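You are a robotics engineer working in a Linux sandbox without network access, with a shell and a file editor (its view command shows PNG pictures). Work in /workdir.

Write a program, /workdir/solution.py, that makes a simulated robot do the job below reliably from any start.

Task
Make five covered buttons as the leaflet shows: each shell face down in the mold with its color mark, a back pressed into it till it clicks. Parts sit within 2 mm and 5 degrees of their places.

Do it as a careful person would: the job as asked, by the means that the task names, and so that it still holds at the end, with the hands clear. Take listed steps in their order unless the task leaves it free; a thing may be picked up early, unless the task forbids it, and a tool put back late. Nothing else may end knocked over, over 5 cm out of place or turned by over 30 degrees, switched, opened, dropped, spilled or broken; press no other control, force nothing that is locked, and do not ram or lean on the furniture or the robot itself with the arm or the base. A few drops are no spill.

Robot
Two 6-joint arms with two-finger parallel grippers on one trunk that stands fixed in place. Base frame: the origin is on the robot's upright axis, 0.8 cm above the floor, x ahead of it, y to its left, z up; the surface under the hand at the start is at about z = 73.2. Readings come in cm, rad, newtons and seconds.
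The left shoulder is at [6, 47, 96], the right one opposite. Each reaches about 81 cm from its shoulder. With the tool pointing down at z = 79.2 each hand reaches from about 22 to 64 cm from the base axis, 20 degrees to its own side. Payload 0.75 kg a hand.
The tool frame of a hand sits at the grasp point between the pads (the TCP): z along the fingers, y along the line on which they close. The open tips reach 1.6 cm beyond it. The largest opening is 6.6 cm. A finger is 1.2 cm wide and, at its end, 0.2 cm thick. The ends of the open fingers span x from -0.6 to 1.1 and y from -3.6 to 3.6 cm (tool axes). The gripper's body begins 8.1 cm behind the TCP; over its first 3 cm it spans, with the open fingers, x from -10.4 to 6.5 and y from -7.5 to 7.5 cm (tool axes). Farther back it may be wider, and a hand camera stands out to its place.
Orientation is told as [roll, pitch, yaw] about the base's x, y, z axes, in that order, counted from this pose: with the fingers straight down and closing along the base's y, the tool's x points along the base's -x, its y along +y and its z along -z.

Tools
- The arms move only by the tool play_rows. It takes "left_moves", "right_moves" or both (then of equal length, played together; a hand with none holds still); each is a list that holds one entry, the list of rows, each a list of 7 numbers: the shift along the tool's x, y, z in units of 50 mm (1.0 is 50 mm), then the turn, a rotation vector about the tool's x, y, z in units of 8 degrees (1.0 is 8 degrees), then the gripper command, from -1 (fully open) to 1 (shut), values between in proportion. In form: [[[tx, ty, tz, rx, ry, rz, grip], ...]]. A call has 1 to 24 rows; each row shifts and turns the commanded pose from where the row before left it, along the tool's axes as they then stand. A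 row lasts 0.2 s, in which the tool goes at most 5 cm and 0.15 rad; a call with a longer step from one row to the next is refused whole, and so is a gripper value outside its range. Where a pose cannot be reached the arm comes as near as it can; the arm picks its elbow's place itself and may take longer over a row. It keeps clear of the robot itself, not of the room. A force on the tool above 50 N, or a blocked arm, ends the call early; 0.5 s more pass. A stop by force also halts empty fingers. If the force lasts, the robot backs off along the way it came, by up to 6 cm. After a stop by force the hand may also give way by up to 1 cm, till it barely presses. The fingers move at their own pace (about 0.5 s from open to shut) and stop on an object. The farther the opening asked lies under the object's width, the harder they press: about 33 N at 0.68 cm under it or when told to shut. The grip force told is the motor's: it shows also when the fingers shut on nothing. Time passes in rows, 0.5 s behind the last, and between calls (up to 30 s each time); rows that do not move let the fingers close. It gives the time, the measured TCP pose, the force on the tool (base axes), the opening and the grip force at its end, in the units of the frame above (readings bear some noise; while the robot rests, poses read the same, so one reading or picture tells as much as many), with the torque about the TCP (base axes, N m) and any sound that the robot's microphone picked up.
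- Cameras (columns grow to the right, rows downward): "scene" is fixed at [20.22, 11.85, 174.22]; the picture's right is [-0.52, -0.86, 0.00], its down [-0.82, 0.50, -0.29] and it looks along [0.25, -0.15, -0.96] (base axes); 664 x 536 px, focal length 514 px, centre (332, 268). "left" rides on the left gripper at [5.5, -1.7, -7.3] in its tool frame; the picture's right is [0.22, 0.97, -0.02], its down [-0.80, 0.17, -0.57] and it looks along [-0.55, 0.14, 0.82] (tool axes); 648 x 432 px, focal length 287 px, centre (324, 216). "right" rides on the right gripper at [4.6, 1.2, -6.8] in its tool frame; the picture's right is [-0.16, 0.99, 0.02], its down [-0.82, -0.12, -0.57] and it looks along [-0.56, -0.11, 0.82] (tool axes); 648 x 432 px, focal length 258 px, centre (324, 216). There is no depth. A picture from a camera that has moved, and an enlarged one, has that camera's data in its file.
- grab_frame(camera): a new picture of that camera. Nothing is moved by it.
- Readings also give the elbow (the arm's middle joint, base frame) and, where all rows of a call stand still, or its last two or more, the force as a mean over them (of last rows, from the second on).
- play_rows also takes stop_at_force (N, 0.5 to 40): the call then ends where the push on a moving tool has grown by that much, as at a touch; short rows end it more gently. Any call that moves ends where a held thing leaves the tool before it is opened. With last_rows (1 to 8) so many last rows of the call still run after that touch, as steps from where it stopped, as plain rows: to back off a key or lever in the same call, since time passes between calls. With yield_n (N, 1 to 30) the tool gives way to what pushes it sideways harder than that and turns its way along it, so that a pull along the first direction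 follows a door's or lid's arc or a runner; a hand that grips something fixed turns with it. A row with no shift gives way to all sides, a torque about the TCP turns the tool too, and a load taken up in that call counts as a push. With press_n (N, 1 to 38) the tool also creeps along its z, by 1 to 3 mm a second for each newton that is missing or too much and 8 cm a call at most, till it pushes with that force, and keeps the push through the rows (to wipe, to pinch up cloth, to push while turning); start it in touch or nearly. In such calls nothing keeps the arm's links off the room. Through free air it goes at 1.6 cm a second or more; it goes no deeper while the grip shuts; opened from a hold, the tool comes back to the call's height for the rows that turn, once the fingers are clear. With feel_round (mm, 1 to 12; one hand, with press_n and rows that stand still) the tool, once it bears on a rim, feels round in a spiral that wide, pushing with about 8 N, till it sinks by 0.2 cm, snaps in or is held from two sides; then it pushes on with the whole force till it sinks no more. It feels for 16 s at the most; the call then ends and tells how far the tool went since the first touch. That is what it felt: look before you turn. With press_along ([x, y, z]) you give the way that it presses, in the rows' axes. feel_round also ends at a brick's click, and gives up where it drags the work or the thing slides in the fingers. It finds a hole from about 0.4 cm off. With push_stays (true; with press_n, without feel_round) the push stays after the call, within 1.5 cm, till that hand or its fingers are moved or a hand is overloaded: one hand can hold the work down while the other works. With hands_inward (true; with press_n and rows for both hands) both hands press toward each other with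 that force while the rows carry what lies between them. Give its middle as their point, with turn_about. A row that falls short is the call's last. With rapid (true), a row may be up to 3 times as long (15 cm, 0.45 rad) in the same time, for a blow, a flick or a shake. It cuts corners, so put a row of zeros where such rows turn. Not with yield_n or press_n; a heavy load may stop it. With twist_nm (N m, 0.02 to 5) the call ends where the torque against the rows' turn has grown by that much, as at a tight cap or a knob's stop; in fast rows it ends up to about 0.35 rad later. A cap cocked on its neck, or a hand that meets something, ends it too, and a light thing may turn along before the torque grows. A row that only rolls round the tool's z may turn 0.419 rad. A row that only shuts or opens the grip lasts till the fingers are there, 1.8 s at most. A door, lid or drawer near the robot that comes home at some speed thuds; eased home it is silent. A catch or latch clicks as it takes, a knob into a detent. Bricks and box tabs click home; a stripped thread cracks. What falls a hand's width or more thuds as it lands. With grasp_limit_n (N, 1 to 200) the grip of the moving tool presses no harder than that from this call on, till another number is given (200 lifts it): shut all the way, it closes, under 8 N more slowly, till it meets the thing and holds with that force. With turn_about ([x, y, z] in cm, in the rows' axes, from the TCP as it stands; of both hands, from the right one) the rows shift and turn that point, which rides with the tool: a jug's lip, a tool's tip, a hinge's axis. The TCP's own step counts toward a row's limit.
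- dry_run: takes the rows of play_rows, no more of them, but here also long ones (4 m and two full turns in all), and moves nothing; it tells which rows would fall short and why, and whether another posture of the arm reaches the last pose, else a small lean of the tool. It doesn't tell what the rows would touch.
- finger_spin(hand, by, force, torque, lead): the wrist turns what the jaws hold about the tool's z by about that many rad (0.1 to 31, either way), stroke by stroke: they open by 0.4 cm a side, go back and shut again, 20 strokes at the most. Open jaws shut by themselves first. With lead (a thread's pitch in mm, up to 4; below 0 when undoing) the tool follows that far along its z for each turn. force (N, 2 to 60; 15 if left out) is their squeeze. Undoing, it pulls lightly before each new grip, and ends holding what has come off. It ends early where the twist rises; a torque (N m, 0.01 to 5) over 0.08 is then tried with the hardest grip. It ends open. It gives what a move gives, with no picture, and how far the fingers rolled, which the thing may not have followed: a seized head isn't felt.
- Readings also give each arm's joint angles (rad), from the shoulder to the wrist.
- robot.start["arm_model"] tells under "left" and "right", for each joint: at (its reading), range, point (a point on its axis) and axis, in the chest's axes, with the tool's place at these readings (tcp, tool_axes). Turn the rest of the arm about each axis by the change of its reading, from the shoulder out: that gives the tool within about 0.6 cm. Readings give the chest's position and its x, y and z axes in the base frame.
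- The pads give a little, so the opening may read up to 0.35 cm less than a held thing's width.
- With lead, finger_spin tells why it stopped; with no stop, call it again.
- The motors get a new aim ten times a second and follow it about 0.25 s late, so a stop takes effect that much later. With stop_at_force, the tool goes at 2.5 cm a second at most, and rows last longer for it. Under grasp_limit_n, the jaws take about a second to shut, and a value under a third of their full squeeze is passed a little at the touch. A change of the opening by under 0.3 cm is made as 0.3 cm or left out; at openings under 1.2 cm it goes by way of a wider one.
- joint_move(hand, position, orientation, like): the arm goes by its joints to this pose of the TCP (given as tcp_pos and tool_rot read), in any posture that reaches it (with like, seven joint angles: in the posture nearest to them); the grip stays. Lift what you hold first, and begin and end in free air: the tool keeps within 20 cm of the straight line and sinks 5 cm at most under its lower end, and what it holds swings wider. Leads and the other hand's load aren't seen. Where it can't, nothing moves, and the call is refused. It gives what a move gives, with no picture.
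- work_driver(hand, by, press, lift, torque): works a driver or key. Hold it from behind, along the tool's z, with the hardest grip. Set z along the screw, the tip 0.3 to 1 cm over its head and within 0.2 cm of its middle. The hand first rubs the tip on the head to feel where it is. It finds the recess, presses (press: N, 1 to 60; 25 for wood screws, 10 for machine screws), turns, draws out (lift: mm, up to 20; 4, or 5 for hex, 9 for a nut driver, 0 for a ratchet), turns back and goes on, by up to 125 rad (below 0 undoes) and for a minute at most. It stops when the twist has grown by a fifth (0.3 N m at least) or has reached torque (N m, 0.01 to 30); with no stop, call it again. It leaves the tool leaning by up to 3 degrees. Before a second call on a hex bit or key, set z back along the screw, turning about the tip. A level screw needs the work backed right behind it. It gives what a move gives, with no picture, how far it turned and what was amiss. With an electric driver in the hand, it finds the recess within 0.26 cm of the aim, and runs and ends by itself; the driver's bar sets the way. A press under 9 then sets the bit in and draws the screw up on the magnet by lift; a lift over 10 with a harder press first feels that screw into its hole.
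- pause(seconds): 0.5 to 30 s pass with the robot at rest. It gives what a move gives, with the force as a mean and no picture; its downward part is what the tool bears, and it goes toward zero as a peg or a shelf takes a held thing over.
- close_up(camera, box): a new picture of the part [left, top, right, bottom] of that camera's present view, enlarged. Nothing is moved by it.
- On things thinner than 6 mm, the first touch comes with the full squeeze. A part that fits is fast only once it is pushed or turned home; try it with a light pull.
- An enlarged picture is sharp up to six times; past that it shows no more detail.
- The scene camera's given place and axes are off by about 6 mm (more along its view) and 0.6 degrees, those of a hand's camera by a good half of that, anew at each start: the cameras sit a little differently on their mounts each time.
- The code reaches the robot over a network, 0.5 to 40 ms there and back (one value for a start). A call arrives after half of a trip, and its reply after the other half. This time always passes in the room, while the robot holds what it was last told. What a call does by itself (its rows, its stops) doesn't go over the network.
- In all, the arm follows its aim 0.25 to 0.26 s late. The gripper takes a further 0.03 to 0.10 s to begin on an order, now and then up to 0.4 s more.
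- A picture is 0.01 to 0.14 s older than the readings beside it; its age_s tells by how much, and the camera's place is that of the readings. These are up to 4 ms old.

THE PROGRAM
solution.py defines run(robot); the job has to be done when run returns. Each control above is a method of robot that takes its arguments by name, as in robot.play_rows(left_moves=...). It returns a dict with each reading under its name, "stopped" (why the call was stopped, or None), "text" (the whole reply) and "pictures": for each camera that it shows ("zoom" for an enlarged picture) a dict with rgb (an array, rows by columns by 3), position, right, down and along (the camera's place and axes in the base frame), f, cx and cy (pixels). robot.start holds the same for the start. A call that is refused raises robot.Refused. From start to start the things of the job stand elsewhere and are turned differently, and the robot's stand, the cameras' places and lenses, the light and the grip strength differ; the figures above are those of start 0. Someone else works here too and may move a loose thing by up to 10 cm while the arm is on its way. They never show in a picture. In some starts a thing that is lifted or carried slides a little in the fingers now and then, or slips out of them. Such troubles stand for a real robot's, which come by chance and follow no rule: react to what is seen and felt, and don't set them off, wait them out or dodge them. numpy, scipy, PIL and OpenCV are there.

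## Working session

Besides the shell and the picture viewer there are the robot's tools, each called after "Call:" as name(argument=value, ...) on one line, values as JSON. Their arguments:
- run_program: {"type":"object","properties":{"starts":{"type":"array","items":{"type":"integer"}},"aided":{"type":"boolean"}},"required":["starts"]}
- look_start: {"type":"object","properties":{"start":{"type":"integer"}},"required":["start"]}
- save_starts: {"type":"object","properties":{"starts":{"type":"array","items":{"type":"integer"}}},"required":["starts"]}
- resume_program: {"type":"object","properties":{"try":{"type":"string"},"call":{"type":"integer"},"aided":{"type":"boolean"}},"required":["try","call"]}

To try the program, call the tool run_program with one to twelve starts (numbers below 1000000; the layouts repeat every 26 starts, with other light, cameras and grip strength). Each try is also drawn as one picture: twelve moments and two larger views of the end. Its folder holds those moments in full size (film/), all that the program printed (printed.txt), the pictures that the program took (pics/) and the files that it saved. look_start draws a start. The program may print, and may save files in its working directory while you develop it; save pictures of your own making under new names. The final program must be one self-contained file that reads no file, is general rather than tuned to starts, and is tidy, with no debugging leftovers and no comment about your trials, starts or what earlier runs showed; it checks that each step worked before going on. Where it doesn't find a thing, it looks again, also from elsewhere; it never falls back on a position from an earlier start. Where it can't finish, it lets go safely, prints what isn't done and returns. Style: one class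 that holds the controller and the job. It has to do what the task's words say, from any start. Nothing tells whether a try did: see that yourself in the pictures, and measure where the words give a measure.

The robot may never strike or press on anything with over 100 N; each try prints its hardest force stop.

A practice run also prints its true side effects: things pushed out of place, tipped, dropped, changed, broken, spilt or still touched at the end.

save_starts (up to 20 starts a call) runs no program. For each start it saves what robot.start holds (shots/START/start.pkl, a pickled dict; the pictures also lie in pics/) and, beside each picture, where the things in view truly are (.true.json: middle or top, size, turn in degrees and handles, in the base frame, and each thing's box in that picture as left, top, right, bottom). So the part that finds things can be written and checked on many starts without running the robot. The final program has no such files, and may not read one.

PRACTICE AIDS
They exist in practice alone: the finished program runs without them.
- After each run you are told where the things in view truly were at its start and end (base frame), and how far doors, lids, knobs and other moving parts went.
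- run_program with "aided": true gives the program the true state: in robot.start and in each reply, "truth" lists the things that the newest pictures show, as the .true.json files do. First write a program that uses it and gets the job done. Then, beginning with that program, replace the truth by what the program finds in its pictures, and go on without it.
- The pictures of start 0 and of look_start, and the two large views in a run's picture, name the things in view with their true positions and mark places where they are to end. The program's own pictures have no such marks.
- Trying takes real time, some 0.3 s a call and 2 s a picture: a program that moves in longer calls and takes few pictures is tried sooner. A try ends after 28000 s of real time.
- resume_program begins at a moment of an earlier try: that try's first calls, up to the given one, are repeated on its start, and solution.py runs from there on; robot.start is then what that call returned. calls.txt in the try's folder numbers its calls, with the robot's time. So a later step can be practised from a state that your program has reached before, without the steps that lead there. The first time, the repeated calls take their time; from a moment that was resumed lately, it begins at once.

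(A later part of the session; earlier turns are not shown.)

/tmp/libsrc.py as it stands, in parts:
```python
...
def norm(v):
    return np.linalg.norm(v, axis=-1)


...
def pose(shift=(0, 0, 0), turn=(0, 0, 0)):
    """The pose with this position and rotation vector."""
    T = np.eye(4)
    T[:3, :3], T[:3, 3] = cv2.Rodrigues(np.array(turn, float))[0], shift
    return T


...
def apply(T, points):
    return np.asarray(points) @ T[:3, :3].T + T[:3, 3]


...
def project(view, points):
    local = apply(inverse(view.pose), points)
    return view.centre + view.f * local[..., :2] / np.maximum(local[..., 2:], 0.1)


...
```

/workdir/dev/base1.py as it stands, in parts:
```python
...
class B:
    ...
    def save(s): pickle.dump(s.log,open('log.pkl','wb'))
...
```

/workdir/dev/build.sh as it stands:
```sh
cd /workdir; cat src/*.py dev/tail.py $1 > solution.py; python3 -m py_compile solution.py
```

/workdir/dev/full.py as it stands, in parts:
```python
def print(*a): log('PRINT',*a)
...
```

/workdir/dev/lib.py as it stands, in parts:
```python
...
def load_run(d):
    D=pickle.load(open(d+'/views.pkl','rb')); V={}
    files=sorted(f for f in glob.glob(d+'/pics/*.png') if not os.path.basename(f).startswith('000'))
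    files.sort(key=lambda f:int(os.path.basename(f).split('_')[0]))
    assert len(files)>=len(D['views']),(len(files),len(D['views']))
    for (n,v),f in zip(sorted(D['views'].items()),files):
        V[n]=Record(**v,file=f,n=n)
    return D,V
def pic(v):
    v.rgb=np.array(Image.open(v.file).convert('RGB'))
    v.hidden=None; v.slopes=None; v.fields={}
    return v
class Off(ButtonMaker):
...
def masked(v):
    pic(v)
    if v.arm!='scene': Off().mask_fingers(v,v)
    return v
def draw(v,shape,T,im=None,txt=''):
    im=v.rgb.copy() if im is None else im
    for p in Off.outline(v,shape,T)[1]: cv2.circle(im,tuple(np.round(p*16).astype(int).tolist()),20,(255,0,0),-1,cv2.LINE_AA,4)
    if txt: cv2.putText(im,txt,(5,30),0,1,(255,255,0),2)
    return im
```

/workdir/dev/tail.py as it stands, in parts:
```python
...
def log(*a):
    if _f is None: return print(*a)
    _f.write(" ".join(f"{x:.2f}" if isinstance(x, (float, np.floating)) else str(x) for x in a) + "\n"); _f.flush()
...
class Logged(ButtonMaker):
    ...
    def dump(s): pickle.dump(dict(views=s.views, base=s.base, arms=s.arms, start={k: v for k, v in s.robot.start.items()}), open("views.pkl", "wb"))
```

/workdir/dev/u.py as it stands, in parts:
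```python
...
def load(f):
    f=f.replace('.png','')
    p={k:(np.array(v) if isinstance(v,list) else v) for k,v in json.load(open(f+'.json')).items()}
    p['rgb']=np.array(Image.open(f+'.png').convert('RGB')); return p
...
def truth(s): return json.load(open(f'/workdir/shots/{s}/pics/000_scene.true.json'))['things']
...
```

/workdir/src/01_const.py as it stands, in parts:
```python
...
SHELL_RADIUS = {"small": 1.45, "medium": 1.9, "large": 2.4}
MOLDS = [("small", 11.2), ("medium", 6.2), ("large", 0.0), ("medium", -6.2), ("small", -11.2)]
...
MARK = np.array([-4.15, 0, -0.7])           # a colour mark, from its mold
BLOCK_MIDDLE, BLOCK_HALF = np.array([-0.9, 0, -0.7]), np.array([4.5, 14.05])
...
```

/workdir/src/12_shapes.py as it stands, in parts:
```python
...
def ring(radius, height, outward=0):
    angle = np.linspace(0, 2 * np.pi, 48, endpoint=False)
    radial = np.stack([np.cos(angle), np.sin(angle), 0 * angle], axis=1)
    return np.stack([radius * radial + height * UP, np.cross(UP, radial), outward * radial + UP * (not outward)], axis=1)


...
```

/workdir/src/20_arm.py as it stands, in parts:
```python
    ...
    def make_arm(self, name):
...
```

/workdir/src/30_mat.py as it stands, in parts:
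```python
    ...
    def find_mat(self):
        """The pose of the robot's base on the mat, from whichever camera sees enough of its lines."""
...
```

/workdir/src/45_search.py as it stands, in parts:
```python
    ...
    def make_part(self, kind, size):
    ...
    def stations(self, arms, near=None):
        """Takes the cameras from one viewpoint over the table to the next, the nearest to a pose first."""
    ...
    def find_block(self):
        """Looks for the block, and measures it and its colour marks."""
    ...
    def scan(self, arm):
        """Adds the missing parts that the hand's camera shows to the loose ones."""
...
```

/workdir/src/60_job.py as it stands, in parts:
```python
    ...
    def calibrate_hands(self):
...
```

```bash
cd /workdir && grep -v "look.*sure True" runs/018_start55/log.txt | cut -c1-220
```

```text
    calibrate_fingers 12 right * -> 0.97
    calibrate_fingers 22 left * -> 0.96
find_block n=22 t=30 cpu=2
    spot_block 24 v24 (0.93 1.00 1.07) -> ([48.23 -7.63  2.9 ] yaw -0.8 tilt 0.0 1.00)
    spot_block 27 v27 (1.00) -> ([48.17 -7.66  2.9 ] yaw 0.0 tilt 0.0 1.01)
    fit_block 28 (v27) 0.40 -> ([48.11 -7.65  2.98] yaw 0.0 tilt 0.0 0.60)
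    fit_block 28 (v27 v28) 0.20 -> ([48.07 -7.66  2.97] yaw -0.0 tilt 0.0 0.60)
    colour [ 0.77 -0.16 -0.62]
    colour [ 0.5   0.31 -0.81]
    colour [ 0.19 -0.78  0.59]
    spot_block 31 v31 (1.00) -> ([48.17 -7.62  2.91] yaw 0.0 tilt 0.0 1.01)
    fit_block 32 (v31) 0.40 -> ([48.12 -7.6   2.96] yaw -0.1 tilt 0.0 0.68)
    fit_block 32 (v31 v32) 0.20 -> ([48.12 -7.58  2.95] yaw -0.1 tilt 0.0 0.68)
    colour [-0.45  0.82 -0.36]
    colour [-0.61 -0.17  0.78]
    colour [ 0.41  0.41 -0.82]
complete n=32 t=46 cpu=4 mold11.2 shell
scan n=33 t=48 cpu=4 left
    rec v35 small shell 49 ([53.2  20.53  2.79] yaw 5.4 tilt 0.3 0.91) true [52.86 20.42] d2.9 yaw -90 tilt 0
    colour [-0.1   0.75 -0.65]
    rec v36 large shell 49 ([60.58 16.07  2.77] yaw 18.8 tilt 0.3 0.91) true [60.22 15.89] d4.8 yaw -90 tilt 0
    colour [ 0.77 -0.15 -0.62]
    rec v37 small shell 49 ([53.19 13.08  2.79] yaw 5.3 tilt 0.3 0.91) true [52.86 12.96] d2.9 yaw -90 tilt 0
    colour [ 0.4  -0.82  0.42]
    rec v38 small back 49 ([74.54 11.21  2.08] yaw 91.9 tilt 4.5 0.65) true [ 65.82 -31.39] d2.3 yaw -75 tilt 0
    colour [ 0.38  0.44 -0.82]
    rec v39 small back 49 ([77.   -6.52  2.92] yaw 61.2 tilt 16.6 0.60) true [ 65.82 -31.39] d2.3 yaw -75 tilt 0
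    colour [ 0.72 -0.03 -0.69]
    rec v40 medium shell 49 ([84.91  0.76  1.07] yaw -0.7 tilt 27.4 0.25) 
    rec v40 medium back 49 ([82.13  1.13  3.08] yaw 80.2 tilt 13.5 0.40) true [ 65.82 -31.39] d2.3 yaw -75 tilt 0
    rec v40 large back 49 ([82.77  2.06  2.82] yaw 96.5 tilt 4.7 0.36) true [ 65.82 -31.39] d2.3 yaw -75 tilt 0
    rec v41 medium back 49 ([77.53 -5.16  2.91] yaw -21.2 tilt 54.5 0.30) 
    rec v41 medium shell 49 ([80.26 -5.72  1.26] yaw 15.5 tilt 30.1 0.35) true [60.22 15.89] d4.8 yaw -90 tilt 0
    rec v41 large back 49 ([79.69 -3.71  1.72] yaw 110.2 tilt 12.6 0.39) true [ 65.82 -31.39] d2.3 yaw -75 tilt 0
    rec v42 medium back 49 ([75.39  8.04  0.43] yaw 91.0 tilt 4.7 0.55) true [ 65.82 -31.39] d2.3 yaw -75 tilt 0
    colour [ 0.66  0.09 -0.75]
    rec v43 medium back 49 ([73.17 13.34  3.62] yaw 53.5 tilt 17.6 0.41) true [ 65.82 -31.39] d2.3 yaw -75 tilt 0
    rec v43 medium back 49 ([76.4  13.7   0.89] yaw 81.0 tilt 14.2 0.54) true [ 65.82 -31.39] d2.3 yaw -75 tilt 0
    colour [ 0.65  0.1  -0.75]
    rec v44 large back 49 ([81.36 39.46  0.9 ] yaw 0.0 tilt 0.0 0.00) 
    rec v44 large back 49 ([78.9  37.27  2.8 ] yaw 0.0 tilt 0.0 0.00) 
    rec v44 medium shell 49 ([78.9  37.27  2.8 ] yaw 0.0 tilt 0.0 0.00) 
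take n=44 t=48 cpu=68 small shell mold11.2
    route 44 small shell mold11.2 -> plan(left 1.4 w2.9 pitch5 skew0 z-0.46 rest=False)
    rec v48 small shell 1 ([53.17 20.57  2.8 ] yaw 32.9 tilt 0.5 0.91) true [52.86 20.42] d2.9 yaw -90 tilt 0
    settle 50 0 [-0.03 -0.08  0.22] Fz 4.30
    settle 52 2 [ 0.02 -0.1   0.03] Fz 4.20
    grip 53 2.82 33.70
seat_shell n=53 t=119 cpu=69 left mold11.2
    fit_block 57 (v57) 0.25 -> ([48.16 -7.61  2.91] yaw 0.1 tilt 0.0 0.50)
    spot_block 57 v57 (1.00) -> ([56.58 11.02  2.91] yaw -37.3 tilt 0.0 0.97)
    fit_block 57 (v57) 0.40 -> ([56.7  11.22  2.63] yaw -37.3 tilt 0.0 0.27)
    fit_block 58 (v57 v58) 0.08 -> ([48.15 -7.62  2.9 ] yaw 0.0 tilt 0.0 0.55)
    fit_block 58 (v58) 0.08 -> ([48.14 -7.62  2.9 ] yaw 0.0 tilt 0.0 0.59)
    rec v59 small shell 1 ([48.09  3.75  6.5 ] yaw -14.8 tilt 0.1 0.84) true [47.75  3.56] d2.9 yaw -111 tilt 0
    held [ 0.04 -0.05  0.04] [ 0.09  0.07 -0.  ]
    settle 62 1 [-0.05 -0.02 -0.03] Fz 2.20
    settle 64 2 [-0.1   0.05 -0.  ] Fz 3.60
    grip 65 3.90 0.10
    fit_block 68 (v68) 0.25 -> ([48.15 -7.6   2.9 ] yaw 0.0 tilt 0.0 0.61)
    rec v70 small shell 1 ([48.1   3.63  3.35] yaw 12.9 tilt 0.6 0.91) true [47.74  3.46] d2.9 yaw -111 tilt 0
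  SEATED small shell mold11.2 [-0.04 -0.02  0.04] yaw -0.0 tilt 0.0
complete n=70 t=129 cpu=70 mold-11.2 shell
take n=70 t=129 cpu=70 small shell mold-11.2
    route 70 small shell mold-11.2 -> plan(left 3.4 w2.9 pitch35 skew0 z-0.22 rest=False)
    rec v75 small shell 1 ([53.16 13.02  2.78] yaw 32.9 tilt 2.0 0.72) true [52.86 12.96] d2.9 yaw -90 tilt 0
    settle 78 1 [ 0.05 -0.04  0.07] Fz 3.30
    settle 80 2 [-0.06  0.02  0.01] Fz 3.30
    grip 81 2.76 32.60
seat_shell n=81 t=142 cpu=71 left mold-11.2
    fit_block 85 (v85) 0.25 -> ([48.14 -7.62  2.91] yaw 0.1 tilt 0.0 0.74)
    fit_block 86 (v85 v86) 0.08 -> ([48.14 -7.62  2.91] yaw 0.1 tilt 0.0 0.79)
    fit_block 86 (v86) 0.08 -> ([48.14 -7.61  2.91] yaw 0.1 tilt 0.0 0.84)
    rec v87 small shell 1 ([ 48.26 -18.61   6.24] yaw -116.5 tilt 1.2 0.48) true [ 47.75 -18.75] d2.9 yaw 143 tilt 1
    rec v87 small shell 49 ([ 48.26 -18.61   6.24] yaw -116.5 tilt 1.2 0.48) true [ 47.75 -18.75] d2.9 yaw 143 tilt 1
    held [ 0.04 -0.11 -0.02] [ 0.33  1.13 -0.  ]
    settle 92 3 [-0.   -0.05  0.06] Fz 2.60
      press 94 [-0.06  0.05  0.22] [-7.0, 10.2, 5.2]
    settle 94 2 [-0.06  0.05  0.05] Fz 5.20
    grip 95 3.87 0.00
    fit_block 98 (v98) 0.25 -> ([48.15 -7.63  2.91] yaw 0.0 tilt 0.0 0.73)
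    rec v100 small shell 1 ([ 48.11 -18.83   3.32] yaw 16.7 tilt 0.6 0.62) true [ 47.63 -18.93] d2.9 yaw 143 tilt 0
  SEATED small shell mold-11.2 [-0.04  0.05  0.01] yaw 0.1 tilt 0.0
complete n=100 t=157 cpu=73 mold11.2 back
take n=100 t=157 cpu=73 small back mold11.2
PRINT Trying again: a small back lies out of reach
take n=100 t=157 cpu=83 small back mold11.2
PRINT Trying again: a small back lies out of reach
take n=100 t=157 cpu=93 small back mold11.2
PRINT Trying again: a small back lies out of reach
take n=100 t=157 cpu=103 small back mold11.2
PRINT Trying again: a small back lies out of reach
take n=100 t=157 cpu=112 small back mold11.2
PRINT Trying again: a small back lies out of reach
take n=100 t=157 cpu=122 small back mold11.2
PRINT Trying again: a small back lies out of reach
take n=100 t=157 cpu=132 small back mold11.2
PRINT Trying again: a small back lies out of reach
take n=100 t=157 cpu=141 small back mold11.2
PRINT Trying again: a small back lies out of reach
take n=100 t=157 cpu=151 small back mold11.2
PRINT Trying again: a small back lies out of reach
take n=100 t=157 cpu=161 small back mold11.2
PRINT Trying again: a small back lies out of reach
take n=100 t=157 cpu=170 small back mold11.2
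PRINT Trying again: a small back lies out of reach
take n=100 t=157 cpu=179 small back mold11.2
PRINT Trying again: a small back lies out of reach
Traceback (most recent call last):
  File "solution.py", line 1323, in run
    try: b.work()
         ~~~~~~^^
  File "solution.py", line 1232, in work
    self.complete(mold, kind)
    ~~~~~~~~~~~~~^^^^^^^^^^^^
  File "solution.py", line 1315, in f
    r=getattr(ButtonMaker,name)(b,*a,**k)
  File "solution.py", line 1222, in complete
    raise Mishap(f"a {mold.size} {kind} does not get to its seat")
<run_path>.Mishap: a small back does not get to its seat

END 1.00 [(True, False), (False, False), (False, False), (False, False), (True, False)]
```

```bash
cd /workdir && cat dev/mont.py && cat > dev/v1.py <<'E'
from lib import *
d=sys.argv[1]; D,V=load_run(d); ims=[]
for n in map(int,sys.argv[2].split(',')):
    v=masked(V[n]); im=v.rgb.copy(); txt=str(n)
    if getattr(v,'rec',None):
        r=max(v.rec,key=lambda r:r[6][1]); p=Off(r[7]).make_part(r[0],r[1]); im=draw(v,p.shape,r[6][0]); txt+=f' {r[1]} {r[0]} {r[6][1]:.2f}'
    cv2.putText(im,txt,(5,30),0,1,(255,255,0),2); ims.append(im)
cols=int(sys.argv[3]) if len(sys.argv)>3 else 3
w=1500//cols if cols>2 else 648
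ims=[cv2.resize(i,(w,w*2//3),interpolation=cv2.INTER_AREA) for i in ims]
while len(ims)%cols: ims.append(0*ims[0])
Image.fromarray(np.vstack([np.hstack(ims[i:i+cols]) for i in range(0,len(ims),cols)])).save('/tmp/m.png')
E
cd dev && python3 v1.py ../runs/018_start55 33,38,39,42,43,35,87,100,27
```

```text
import sys
from PIL import Image, ImageDraw
def mont(files,out,cols=3,w=664):
    ims=[Image.open(f).convert('RGB') if isinstance(f,str) else Image.fromarray(f) for f in files]
    ims=[i.resize((w,int(i.height*w/i.width)),Image.LANCZOS) for i in ims]
    h=max(i.height for i in ims)
    M=Image.new('RGB',(w*cols,h*((len(ims)+cols-1)//cols)))
    for k,i in enumerate(ims):
        if isinstance(files[k],str): ImageDraw.Draw(i).text((3,3),files[k][-40:],fill=(255,255,0))
        M.paste(i,((k%cols)*w,(k//cols)*h))
    M.save(out)
if __name__=='__main__':
    mont(sys.argv[4:],sys.argv[1],int(sys.argv[2]),int(sys.argv[3]))Traceback (most recent call last):
  File "/workdir/dev/v1.py", line 4, in <module>
    v=masked(V[n]); im=v.rgb.copy(); txt=str(n)
             ~^^^
KeyError: 33
```

View /tmp/m.png

```text
The path /tmp/m.png does not exist. Please provide a valid path.
```

```bash
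cd /workdir/dev && python3 v1.py ../runs/018_start55 34,38,39,42,43,35,87,100,27
```

```text
(no output)
```

View /tmp/m.png

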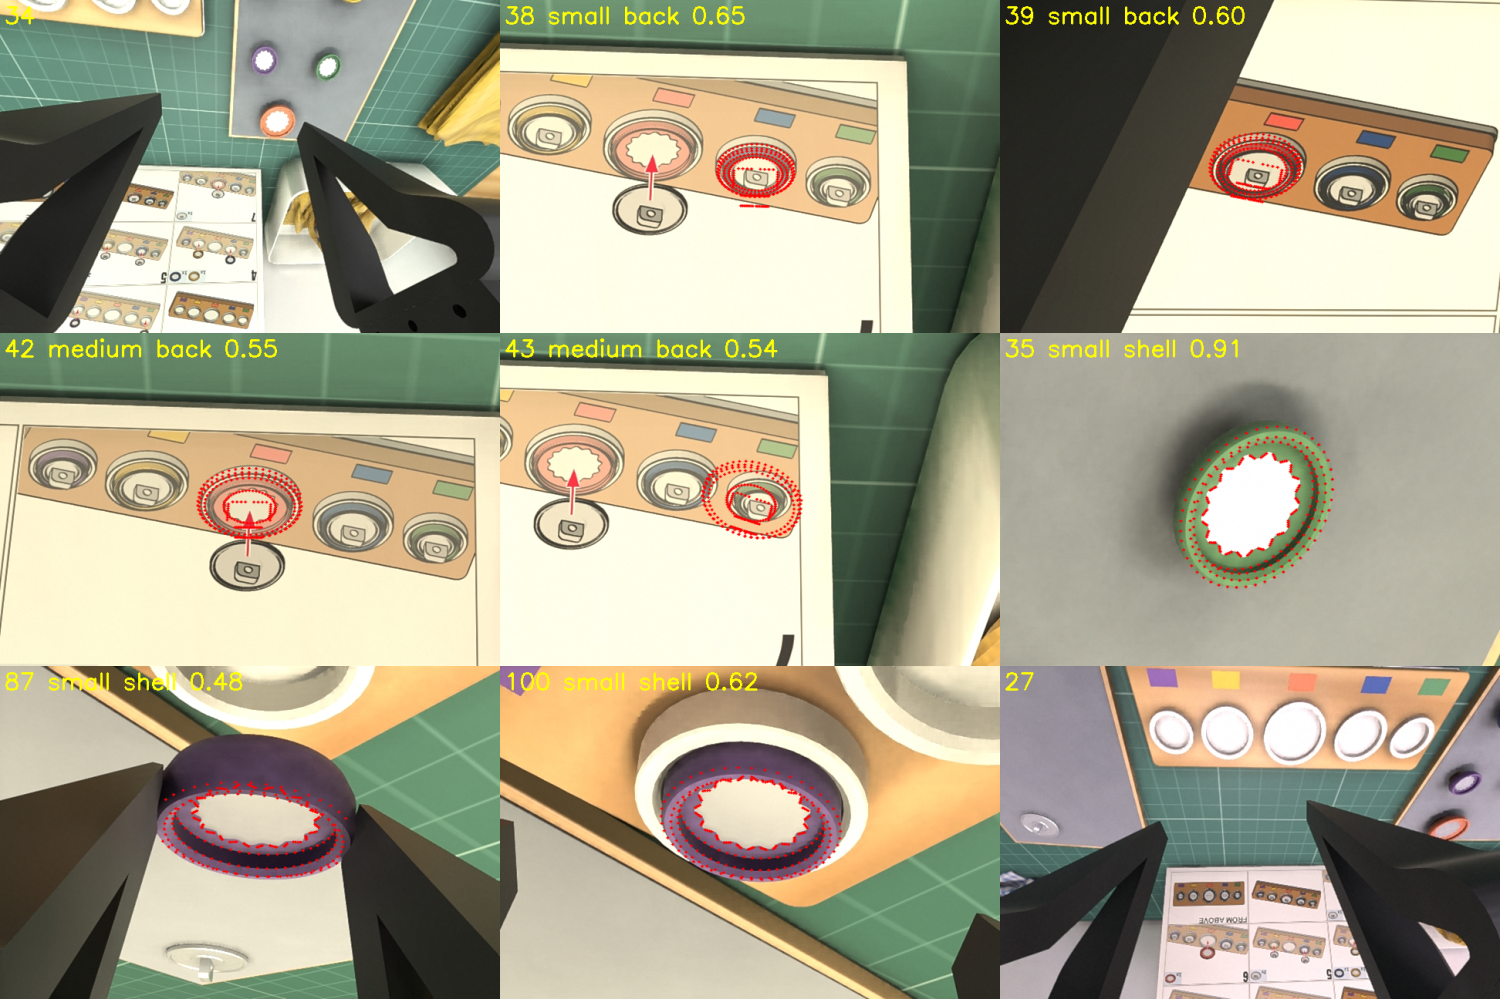

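```bash
cd /workdir && cat > dev/survey.py <<'E'
exec_ = 0
class Survey(Full):
    def identify(b, view, T):
        b.views[view.n]['cand']=T
def run(robot):
    b=Survey(robot)
    try:
        b.base=b.find_mat(); b.arms=[b.make_arm("left"),b.make_arm("right")]
        b.calibrate_hands(); b.find_block()
        log('scale',b.scale)
        for k,arm in enumerate(b.stations(b.arms[::-1])):
            b.scan(arm)
            if k==3: break
    except Exception: log(traceback.format_exc())
    log('END',b.scale); b.dump(); pickle.dump(dict(scale=b.scale,block=b.block),open('more.pkl','wb'))
E
sh dev/build.sh "dev/full.py dev/survey.py" && echo ok
```

```text
ok
```

Call:
run_program(starts=[52,59,68,74,75,76], aided=true)

```text
start 52: the program ran to its end; ended at 91 s after 82 calls; force stops 0; side effects: none; picture: runs/019_start52/film.png
truly, at the start (base frame, cm): mold block middle [45.6, 4.1, 74.6], turned -76.0 degrees; button shell middle [44.6, 33.1, 75.3], turned -76.0 degrees; button shell middle [38.3, 22.8, 75.3], turned -76.0 degrees; button shell middle [53.7, 30.1, 75.3], turned -76.0 degrees; button shell middle [36.3, 31.1, 75.3], turned -76.0 degrees; button shell middle [46.6, 24.8, 75.3], turned -76.0 degrees; small button back middle [65.1, -27.9, 74.8], turned -143.0 degrees; medium button back middle [62.0, -24.3, 74.8], turned -79.0 degrees; large button back middle [44.4, -16.2, 74.8], turned 115.0 degrees; medium button back middle [45.2, -28.8, 74.3], turned -116.0 degrees; small button back middle [54.5, -30.2, 74.8], turned -58.0 degrees; backs board middle [57.3, -20.3, 73.7], turned -76.0 degrees; shell board middle [44.6, 31.1, 74.0], turned -76.0 degrees
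truly, at the end (base frame, cm): mold block middle [45.6, 4.1, 74.6], turned -76.0 degrees; button shell middle [44.6, 33.1, 75.3], turned -76.0 degrees; button shell middle [38.3, 22.8, 75.3], turned -76.0 degrees; button shell middle [53.7, 30.1, 75.3], turned -76.0 degrees; button shell middle [36.3, 31.1, 75.3], turned -76.0 degrees; button shell middle [46.6, 24.8, 75.3], turned -76.0 degrees; small button back middle [65.1, -27.9, 74.8], turned -143.0 degrees; medium button back middle [62.0, -24.3, 74.8], turned -79.0 degrees; large button back middle [44.4, -16.2, 74.8], turned 115.0 degrees; medium button back middle [45.2, -28.8, 74.3], turned -116.0 degrees; small button back middle [54.5, -30.2, 74.8], turned -58.0 degrees; shell board middle [44.6, 31.1, 74.0], turned -76.0 degrees; button leaflet middle [77.2, 9.6, 87.2], turned -76.0 degrees; backs board middle [57.3, -20.3, 73.7], turned -76.0 degrees; yellow t-shirt middle [67.8, 50.8, 76.8], its own corners (two of the hem, then the upper outer ends) [[75.4, 53.1, 73.8], [68.6, 50.6, 73.7], [60.7, 59.2, 73.7], [75.0, 44.6, 73.7]], the middle of its top edge [59.1, 51.0, 74.1], 20% lying open; sewing basket middle [67.9, 51.8, 77.3], turned -76.0 degrees

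start 59: the program ran to its end; ended at 93 s after 82 calls; force stops 0; side effects: none; picture: runs/019_start59/film.png
truly, at the start (base frame, cm): mold block middle [54.1, 0.1, 74.6], turned -88.0 degrees; button shell middle [58.8, 28.7, 75.2], turned -88.0 degrees; button shell middle [50.7, 20.0, 75.2], turned -88.0 degrees; button shell middle [67.1, 24.0, 75.2], turned -88.0 degrees; button shell middle [50.4, 28.3, 75.2], turned -88.0 degrees; button shell middle [59.2, 20.4, 75.2], turned -88.0 degrees; small button back middle [55.9, -33.4, 74.8], turned -138.0 degrees; medium button back middle [74.9, -29.1, 73.8], turned -34.0 degrees; large button back middle [49.7, -36.0, 74.8], turned 167.0 degrees; medium button back middle [48.7, -27.3, 74.6], turned 101.0 degrees; small button back middle [46.7, -19.7, 73.8], turned -159.0 degrees; backs board middle [60.8, -26.2, 73.7], turned -88.0 degrees
truly, at the end (base frame, cm): mold block middle [54.1, 0.1, 74.6], turned -88.0 degrees; button shell middle [58.8, 28.7, 75.2], turned -88.0 degrees; button shell middle [50.7, 20.0, 75.2], turned -88.0 degrees; button shell middle [67.1, 24.0, 75.2], turned -88.0 degrees; button shell middle [50.4, 28.3, 75.2], turned -88.0 degrees; button shell middle [59.2, 20.4, 75.2], turned -88.0 degrees; small button back middle [55.9, -33.4, 74.8], turned -138.0 degrees; medium button back middle [74.9, -29.1, 73.8], turned -34.0 degrees; large button back middle [49.7, -36.0, 74.8], turned 167.0 degrees; medium button back middle [48.7, -27.3, 74.6], turned 101.0 degrees; small button back middle [46.7, -19.7, 73.8], turned -159.0 degrees; shell board middle [58.5, 26.8, 73.9], turned -88.0 degrees; folded yellow t-shirt middle [55.7, 55.7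, 76.3], turned -86.0 degrees; backs board middle [60.8, -26.2, 73.7], turned -88.0 degrees; folded yellow t-shirt middle [56.7, 56.2, 74.2], turned -89.0 degrees

start 68: the program ran to its end; ended at 92 s after 82 calls; force stops 0; side effects: none; picture: runs/019_start68/film.png
truly, at the start (base frame, cm): mold block middle [52.8, -0.6, 76.4], turned -93.0 degrees; button shell middle [60.2, 27.2, 77.1], turned -93.0 degrees; button shell middle [51.4, 19.9, 77.1], turned -93.0 degrees; button shell middle [67.9, 22.1, 77.1], turned -93.0 degrees; button shell middle [51.8, 27.7, 77.1], turned -93.0 degrees; button shell middle [59.8, 19.5, 77.1], turned -93.0 degrees; small button back middle [43.1, -24.0, 75.5], turned 172.0 degrees; medium button back middle [53.6, -37.6, 76.1], turned -79.0 degrees; large button back middle [65.2, -25.1, 76.5], turned -108.0 degrees; medium button back middle [49.2, -21.2, 76.5], turned -83.0 degrees; small button back middle [62.6, -35.9, 76.5], turned -57.0 degrees; backs board middle [56.8, -27.4, 75.3], turned -93.0 degrees; shell board middle [59.7, 25.5, 75.7], turned -93.0 degrees
truly, at the end (base frame, cm): mold block middle [52.8, -0.6, 76.4], turned -93.0 degrees; button shell middle [60.2, 27.2, 77.1], turned -93.0 degrees; button shell middle [51.4, 19.9, 77.1], turned -93.0 degrees; button shell middle [67.9, 22.1, 77.1], turned -93.0 degrees; button shell middle [51.8, 27.7, 77.1], turned -93.0 degrees; button shell middle [59.8, 19.5, 77.1], turned -93.0 degrees; small button back middle [43.1, -24.0, 75.5], turned 172.0 degrees; medium button back middle [53.6, -37.6, 76.1], turned -79.0 degrees; large button back middle [65.2, -25.1, 76.5], turned -108.0 degrees; medium button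 back middle [49.2, -21.2, 76.5], turned -83.0 degrees; small button back middle [62.6, -35.9, 76.5], turned -57.0 degrees; shell board middle [59.7, 25.5, 75.7], turned -93.0 degrees; backs board middle [56.8, -27.4, 75.3], turned -93.0 degrees; folded yellow t-shirt middle [59.8, 54.6, 78.0], turned -92.0 degrees; folded yellow t-shirt middle [60.9, 54.9, 75.8], turned -95.0 degrees; button leaflet middle [84.3, -0.3, 87.8], turned -95.0 degrees

start 74: the program ran to its end; ended at 90 s after 82 calls; force stops 0; side effects: none; picture: runs/019_start74/film.png
truly, at the start (base frame, cm): mold block middle [44.0, 6.2, 74.8], turned -88.0 degrees; button shell middle [49.1, 34.6, 75.7], turned -88.0 degrees; button shell middle [41.6, 26.7, 75.7], turned -88.0 degrees; button shell middle [56.6, 30.2, 75.7], turned -88.0 degrees; button shell middle [41.4, 34.4, 75.7], turned -88.0 degrees; button shell middle [49.3, 26.9, 75.7], turned -88.0 degrees; small button back middle [44.1, -28.1, 75.0], turned 73.0 degrees; medium button back middle [53.8, -29.5, 75.0], turned -128.0 degrees; large button back middle [36.7, -15.3, 74.5], turned -169.0 degrees; medium button back middle [61.3, -24.8, 75.0], turned -148.0 degrees; small button back middle [39.8, -28.0, 75.0], turned -62.0 degrees; backs board middle [50.4, -20.6, 73.9], turned -87.0 degrees; shell board middle [48.8, 32.8, 74.3], turned -88.0 degrees
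truly, at the end (base frame, cm): mold block middle [44.0, 6.2, 74.8], turned -88.0 degrees; button shell middle [49.1, 34.6, 75.7], turned -88.0 degrees; button shell middle [41.6, 26.7, 75.7], turned -88.0 degrees; button shell middle [56.6, 30.2, 75.7], turned -88.0 degrees; button shell middle [41.4, 34.4, 75.7], turned -88.0 degrees; button shell middle [49.3, 26.9, 75.7], turned -88.0 degrees; small button back middle [44.1, -28.1, 75.0], turned 73.0 degrees; medium button back middle [53.8, -29.5, 75.0], turned -128.0 degrees; large button back middle [36.7, -15.3, 74.5], turned -169.0 degrees; medium button back middle [61.3, -24.8, 75.0], turned -148.0 degrees; small button back middle [39.8, -28.0, 75.0], turned -62.0 degrees; shell board middle [48.8, 32.8, 74.3], turned -88.0 degrees; backs board middle [50.4, -20.6, 73.9], turned -87.0 degrees; button leaflet middle [77.1, 3.4, 87.0], turned -90.0 degrees; yellow t-shirt middle [75.6, 47.1, 77.0], its own corners (two of the hem, then the upper outer ends) [[83.5, 47.8, 73.9], [76.3, 46.8, 73.9], [70.4, 56.9, 73.9], [81.3, 39.6, 73.9]], the middle of its top edge [67.2, 49.2, 74.3], 20% lying open; sewing basket middle [75.9, 48.1, 77.2], turned -88.0 degrees

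start 75: the program ran to its end; ended at 92 s after 82 calls; force stops 0; side effects: none; picture: runs/019_start75/film.png
truly, at the start (base frame, cm): mold block middle [46.4, 3.1, 74.6], turned -90.0 degrees; button shell middle [52.2, 31.5, 75.4], turned -90.0 degrees; button shell middle [43.9, 23.0, 75.4], turned -90.0 degrees; button shell middle [60.2, 26.5, 75.4], turned -90.0 degrees; button shell middle [43.9, 31.5, 75.4], turned -90.0 degrees; button shell middle [52.3, 23.1, 75.4], turned -90.0 degrees; small button back middle [45.8, -29.9, 74.7], turned -57.0 degrees; medium button back middle [52.4, -17.6, 74.7], turned -65.0 degrees; large button back middle [60.9, -31.9, 74.7], turned 1.0 degrees; medium button back middle [42.2, -18.4, 74.7], turned -152.0 degrees; small button back middle [40.7, -33.6, 74.3], turned -143.0 degrees; backs board middle [52.0, -23.4, 73.5], turned -90.0 degrees
truly, at the end (base frame, cm): mold block middle [46.4, 3.1, 74.6], turned -90.0 degrees; button shell middle [52.2, 31.5, 75.4], turned -90.0 degrees; button shell middle [43.9, 23.0, 75.4], turned -90.0 degrees; button shell middle [60.2, 26.5, 75.4], turned -90.0 degrees; button shell middle [43.9, 31.5, 75.4], turned -90.0 degrees; button shell middle [52.3, 23.1, 75.4], turned -90.0 degrees; small button back middle [45.8, -29.9, 74.7], turned -57.0 degrees; medium button back middle [52.4, -17.6, 74.7], turned -65.0 degrees; large button back middle [60.9, -31.9, 74.7], turned 1.0 degrees; medium button back middle [42.2, -18.4, 74.7], turned -152.0 degrees; small button back middle [40.7, -33.6, 74.3], turned -143.0 degrees; shell board middle [51.9, 29.6, 73.9], turned -90.0 degrees; backs board middle [52.0, -23.4, 73.5], turned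 -90.0 degrees; button leaflet middle [79.5, -1.2, 86.3], turned -85.0 degrees; yellow t-shirt middle [79.0, 43.2, 76.6], its own corners (two of the hem, then the upper outer ends) [[86.9, 43.7, 73.6], [79.7, 42.9, 73.6], [74.1, 53.1, 73.5], [84.5, 35.5, 73.5]], the middle of its top edge [70.6, 45.5, 73.9], 20% lying open; sewing basket middle [79.3, 44.2, 76.8], turned -90.0 degrees

start 76: the program ran to its end; ended at 92 s after 82 calls; force stops 0; side effects: none; picture: runs/019_start76/film.png
truly, at the start (base frame, cm): mold block middle [45.8, -7.6, 75.5], turned -84.0 degrees; button shell middle [48.7, 21.1, 76.2], turned -84.0 degrees; button shell middle [41.5, 12.4, 76.2], turned -84.0 degrees; button shell middle [56.9, 17.2, 76.2], turned -84.0 degrees; button shell middle [40.7, 20.3, 76.2], turned -84.0 degrees; button shell middle [49.5, 13.3, 76.2], turned -84.0 degrees; small button back middle [55.3, -40.7, 75.6], turned 28.0 degrees; medium button back middle [64.6, -37.1, 75.6], turned 133.0 degrees; large button back middle [42.5, -42.1, 75.6], turned 90.0 degrees; medium button back middle [40.5, -31.7, 75.5], turned 149.0 degrees; small button back middle [39.7, -24.9, 75.3], turned 59.0 degrees; backs board middle [54.1, -33.4, 74.5], turned -84.0 degrees; shell board middle [48.5, 19.3, 74.8], turned -84.0 degrees
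truly, at the end (base frame, cm): mold block middle [45.8, -7.6, 75.5], turned -84.0 degrees; button shell middle [48.7, 21.1, 76.2], turned -84.0 degrees; button shell middle [41.5, 12.4, 76.2], turned -84.0 degrees; button shell middle [56.9, 17.2, 76.2], turned -84.0 degrees; button shell middle [40.7, 20.3, 76.2], turned -84.0 degrees; button shell middle [49.5, 13.3, 76.2], turned -84.0 degrees; small button back middle [55.3, -40.7, 75.6], turned 28.0 degrees; medium button back middle [64.6, -37.1, 75.6], turned 133.0 degrees; large button back middle [42.5, -42.1, 75.6], turned 90.0 degrees; medium button back middle [40.5, -31.7, 75.5], turned 149.0 degrees; small button back middle [39.7, -24.9, 75.3], turned 59.0 degrees; shell board middle [48.5, 19.3, 74.8], turned -84.0 degrees; folded yellow t-shirt middle [44.0, 48.0, 77.1], turned -83.0 degrees; backs board middle [54.1, -33.4, 74.5], turned -84.0 degrees; folded yellow t-shirt middle [44.9, 48.5, 75.0], turned -85.0 degrees; yellow t-shirt middle [74.1, 35.7, 77.6], its own corners (two of the hem, then the upper outer ends) [[82.0, 36.9, 74.5], [74.9, 35.4, 74.5], [68.2, 45.0, 74.5], [80.4, 28.6, 74.5]], the middle of its top edge [65.6, 37.1, 74.9], 20% lying open
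```

```bash
cd /workdir/dev && for s in 52 59 68 74 75 76; do echo == $s; grep -E "colour|scale|fit_block.* 0.20|False|Trace|fingers" ../runs/019_start$s/log.txt | tr -s ' ' | tr '\n' ';' | sed 's/colour//g; s/calibrate_fingers//g; s/tilt 0.0//g; s/fit_block//g'; echo; done
cat > lab.py <<'E'
from lib import *
def cands(dirs):
    out=[]
    for d in dirs:
        D,V=load_run(d); M=pickle.load(open(d+'/more.pkl','rb')); base=D['base']; truth={}
        for v in V.values():
            for t in v.truth or []: truth[(t['name'],tuple(t['centre']))]=t
        blk=[t for t in truth.values() if t['name']=='mold block'][0]
        off=apply(M['block'],BLOCK_MIDDLE*M['scale'])-apply(base,blk['centre']); off[2]=1.45*M['scale']-apply(base,blk['centre'])[2]
        parts=[t for t in truth.values() if 'button shell' in t['name'] or 'button back' in t['name']]
        for t in parts:
            t['at']=apply(base,t['centre'])+off; t['kind']=t['name'].split()[-1]
            t['sz']=t['name'].split()[0] if t['kind']=='back' else min(SHELL_RADIUS,key=lambda s:abs(2*SHELL_RADIUS[s]-t['size'][0]))
        wide=None
        for n,v in sorted(V.items()):
            if not hasattr(v,'cand'): wide=v; continue
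            t=min(parts,key=lambda t:norm(project(v,t['at'])-project(v,v.cand[:3,3])))
            dist=norm(project(v,t['at'])-project(v,v.cand[:3,3]))/v.f*norm(t['at']-v.pose[:3,3])
            v.label=t if dist<1.5 else None; v.dist=dist; v.scale=M['scale']; v.run=d.split('start')[1]; v.wide=wide; v.block=M['block']; v.parts=parts
            out.append(v)
    return out
def sheet(ims,cols,w,out='/tmp/m.png'):
    ims=[cv2.resize(i,(w,w*i.shape[0]//i.shape[1]),interpolation=cv2.INTER_AREA)[:w*ims[0].shape[0]//ims[0].shape[1]-2] for i in ims]
    while len(ims)%cols: ims.append(0*ims[0])
    Image.fromarray(np.vstack([np.hstack(ims[i:i+cols]) for i in range(0,len(ims),cols)])).save(out)
if __name__=='lib' and sys.argv[0]=='lab.py':
    C=cands(sorted(glob.glob('../runs/019_*'))); ims=[]
    for r in sorted({v.run for v in C}):
        print(r,' '.join(('|' if v.n==v.wide.n+1 else '')+(v.label['sz'][0]+v.label['kind'][0]+(str(v.label['tilt']) if v.label['tilt']>5 else '') if v.label else '.') for v in C if v.run==r))
    for v in C:
        if v.label and v.label['tilt']>5:
            im=pic(v).rgb.copy(); cv2.putText(im,f"{v.run}/{v.n} {v.label['sz']} {v.label['tilt']}",(5,50),0,2,(255,255,0),4); ims.append(im)
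    sheet(ims,6,250)
E
python3 lab.py
```

```text
== 52
  12 right * -> 0.98;  22 left * -> 0.97;  28 (v27 v28) 0.20 -> ([48.12 -7.64 2.81] yaw 0.0  0.76);  [ 0.81 -0.3 -0.51];  [ 0.55 0.25 -0.8 ];  [-0.02 -0.7 0.72];  32 (v31 v32) 0.20 -> ([48.11 -7.59 2.93] yaw -0.0  0.72);  [-0.63 0.77 -0.14];  [-0.63 -0.14 0.77];  [ 0.79 -0.22 -0.57];scale 1.00;
== 59
  12 right * -> 1.00;  22 left * -> 0.98;  28 (v27 v28) 0.20 -> ([63.26 -7.65 2.78] yaw 0.0  0.59);  [ 0.41 -0.82 0.41];  [-0. -0. -0.];  [ 0.43 0.39 -0.82];  32 (v31 v32) 0.20 -> ([63.28 -7.61 2.73] yaw -0.1  0.70);  [ 0.59 0.19 -0.78];  [ 0.19 0.59 -0.78];  [-0.71 0.71 -0. ];scale 0.93;
== 68
  12 right * -> 1.00;  22 left * -> 0.99;  28 (v27 v28) 0.20 -> ([48.33 7.72 2.71] yaw 0.0  0.72);  [-0.68 0.73 -0.05];  [ 0.3 0.51 -0.81];  [ 0.64 0.11 -0.76];  32 (v31 v32) 0.20 -> ([48.17 7.63 3.05] yaw 0.0  0.73);  [ 0.67 0.06 -0.74];  [ 0.69 0.03 -0.72];  [ 0.52 0.28 -0.8 ];scale 1.05;
== 74
  12 right * -> 0.99;  22 left * -> 0.95;  28 (v27 v28) 0.20 -> ([48.1 7.59 2.83] yaw 0.0  0.72);  [ 0.73 -0.06 -0.68];  [ 0.47 0.34 -0.81];  [ 0.16 -0.77 0.61];  32 (v31 v32) 0.20 -> ([48.08 7.65 2.86] yaw -0.0  0.72);  [ 0.63 0.13 -0.76];  [ 0.58 0.2 -0.79];  [ 0.66 0.09 -0.75];scale 0.98;
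== 75
  12 right * -> 0.97;  22 left * -> 0.95;  28 (v27 v28) 0.20 -> ([48. 7.56 3.41] yaw 0.0  0.71);  [ 0.76 -0.13 -0.63];  [ 0.44 0.37 -0.82];  [ 0.04 -0.73 0.69];  32 (v31 v32) 0.20 -> ([43.09 7.63 3.13] yaw -0.0  0.73);  [ 0.69 0.03 -0.72];  [ 0.37 0.45 -0.82];  [ 0.41 0.41 -0.82];scale 1.07;
== 76
  12 right * -> 0.96;  22 left * -> 0.93;  28 (v27 v28) 0.20 -> ([48.05 -7.8 3.76] yaw 0.2  0.71);  [ 0.65 0.11 -0.76];  [ 0.48 0.33 -0.81];  [-0.06 -0.68 0.73];  32 (v31 v32) 0.20 -> ([48.17 -7.61 3.05] yaw 0.0  0.70);  [ 0.68 0.04 -0.73];  [ 0.77 -0.14 -0.63];  [ 0.76 -0.11 -0.64];scale 1.05;
```

View /tmp/m.png

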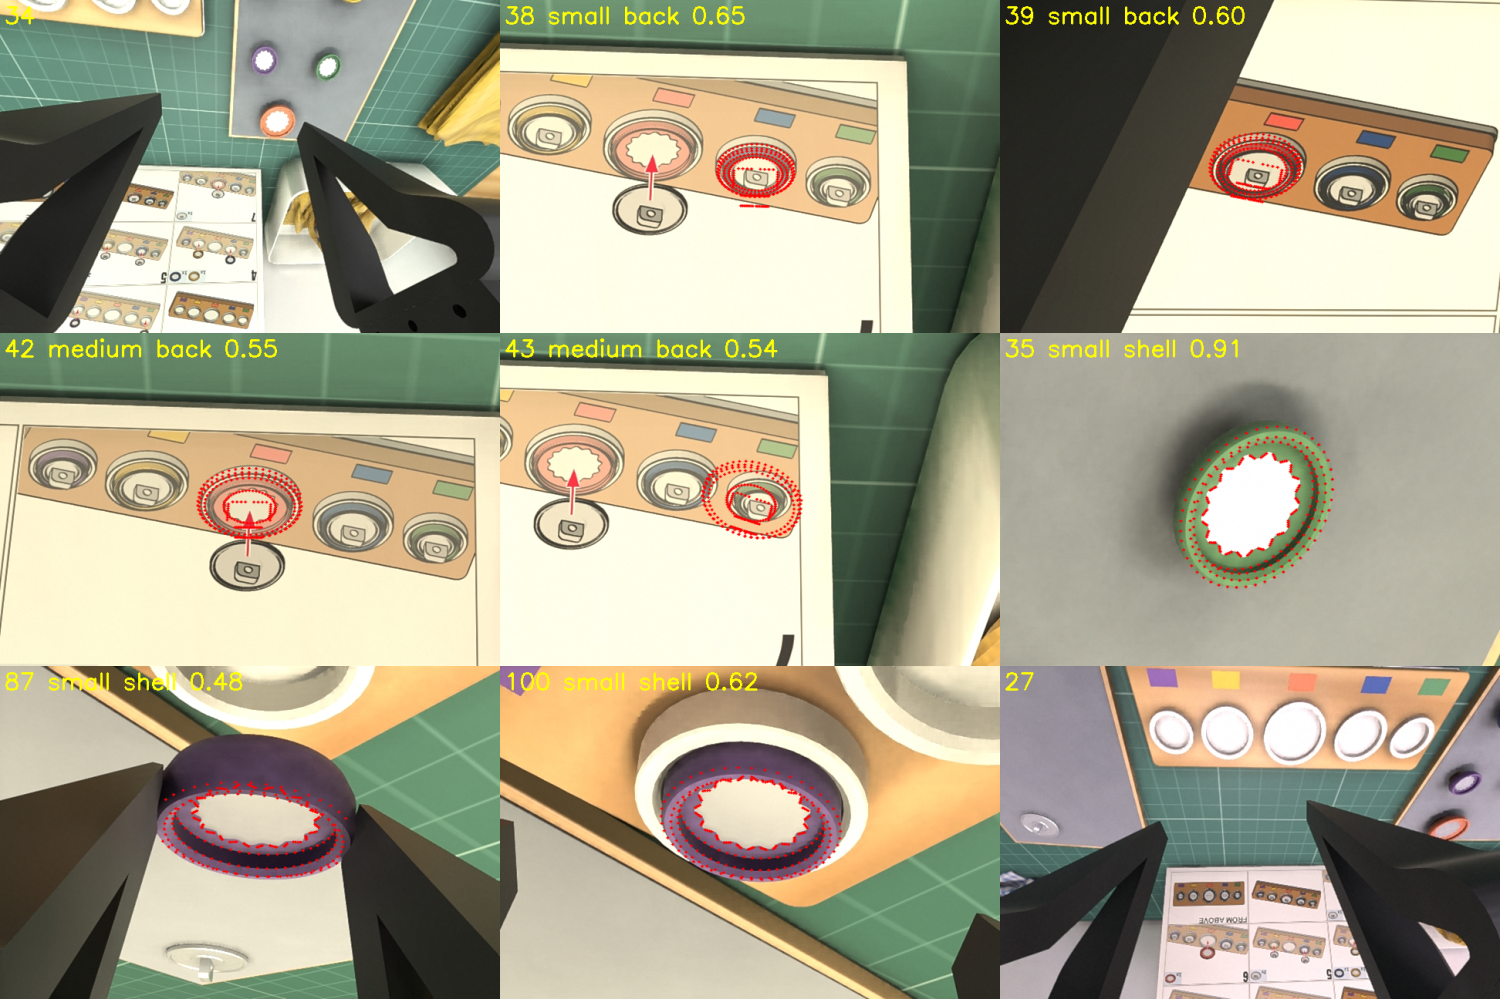

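```bash
cd /workdir/dev && sed -i "s/^if __name__=='lib' and/if/" lab.py && cat > v2.py <<'E'
from lab import *
ims=[]
for s in (59,68,74,75,76,52):
    d=f'../runs/019_start{s}'; D,V=load_run(d); M=pickle.load(open(d+'/more.pkl','rb'))
    for n in (27,31):
        v=pic(V[n]); im=v.rgb.copy()
        for _,a in MOLDS:
            for p in project(v,apply(M['block'],ring(.3,0)[::8,0]+(MARK+(0,a,0))*M['scale'])): cv2.circle(im,tuple(p.astype(int).tolist()),1,(0,0,0),-1)
        cv2.putText(im,f'{s}/{n}',(5,420),0,1,(255,255,0),2); ims.append(im)
sheet(ims,4,400)
E
python3 v2.py; cat ../runs/019_start75/log.txt | head -30
```

```text
  look 1 left sure True [-5.9  -0.21  0.71] [-2.07 -0.67 -1.37]
  look 2 right sure True [-0.69  0.81  0.93] [ 0.64 -1.25 -3.6 ]
  look 7 right sure True [ 0.14  0.09 -0.09] [-0.08  0.1  -0.07]
  look 9 right sure True [-0.09 -0.17 -0.01] [ 0.37 -0.08  0.12]
    calibrate_fingers 12 right * -> 0.97
  look 15 left sure True [-1.17  1.28  0.09] [-1.07  0.04  0.43]
  look 17 left sure True [-0.08  0.29  0.15] [-0.01  0.02 -0.09]
  look 19 left sure True [0.13 0.01 0.03] [ 0.32 -0.09  0.01]
  look 21 left sure True [ 0.09 -0.18 -0.  ] [ 0.03 -0.15 -0.03]
    calibrate_fingers 22 left * -> 0.95
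find_block n=22 t=30 cpu=2
  look 24 left sure True [-0.01  0.23 -0.  ] [-0.08 -0.17  0.04]
    spot_block 24 v24 (0.93 1.00 1.07) -> ([43.13  7.61  3.1 ] yaw -0.8 tilt 0.0 1.06)
    spot_block 27 v27 (1.06) -> ([48.23  7.63  3.07] yaw 0.2 tilt 0.0 1.08)
    fit_block 28 (v27) 0.40 -> ([48.01  7.56  3.42] yaw 0.0 tilt 0.0 0.63)
    fit_block 28 (v27 v28) 0.20 -> ([48.    7.56  3.41] yaw 0.0 tilt 0.0 0.71)
    colour [ 0.76 -0.13 -0.63]
    colour [ 0.44  0.37 -0.82]
    colour [ 0.04 -0.73  0.69]
    spot_block 31 v31 (1.07) -> ([43.17  7.74  3.11] yaw 0.0 tilt 0.0 1.06)
    fit_block 32 (v31) 0.40 -> ([43.1   7.63  3.12] yaw -0.0 tilt 0.0 0.63)
    fit_block 32 (v31 v32) 0.20 -> ([43.09  7.63  3.13] yaw -0.0 tilt 0.0 0.73)
    colour [ 0.69  0.03 -0.72]
    colour [ 0.37  0.45 -0.82]
    colour [ 0.41  0.41 -0.82]
scale 1.07
scan n=34 t=51 cpu=4 right
scan n=46 t=61 cpu=12 right
scan n=58 t=71 cpu=21 right
scan n=71 t=84 cpu=28 left
```

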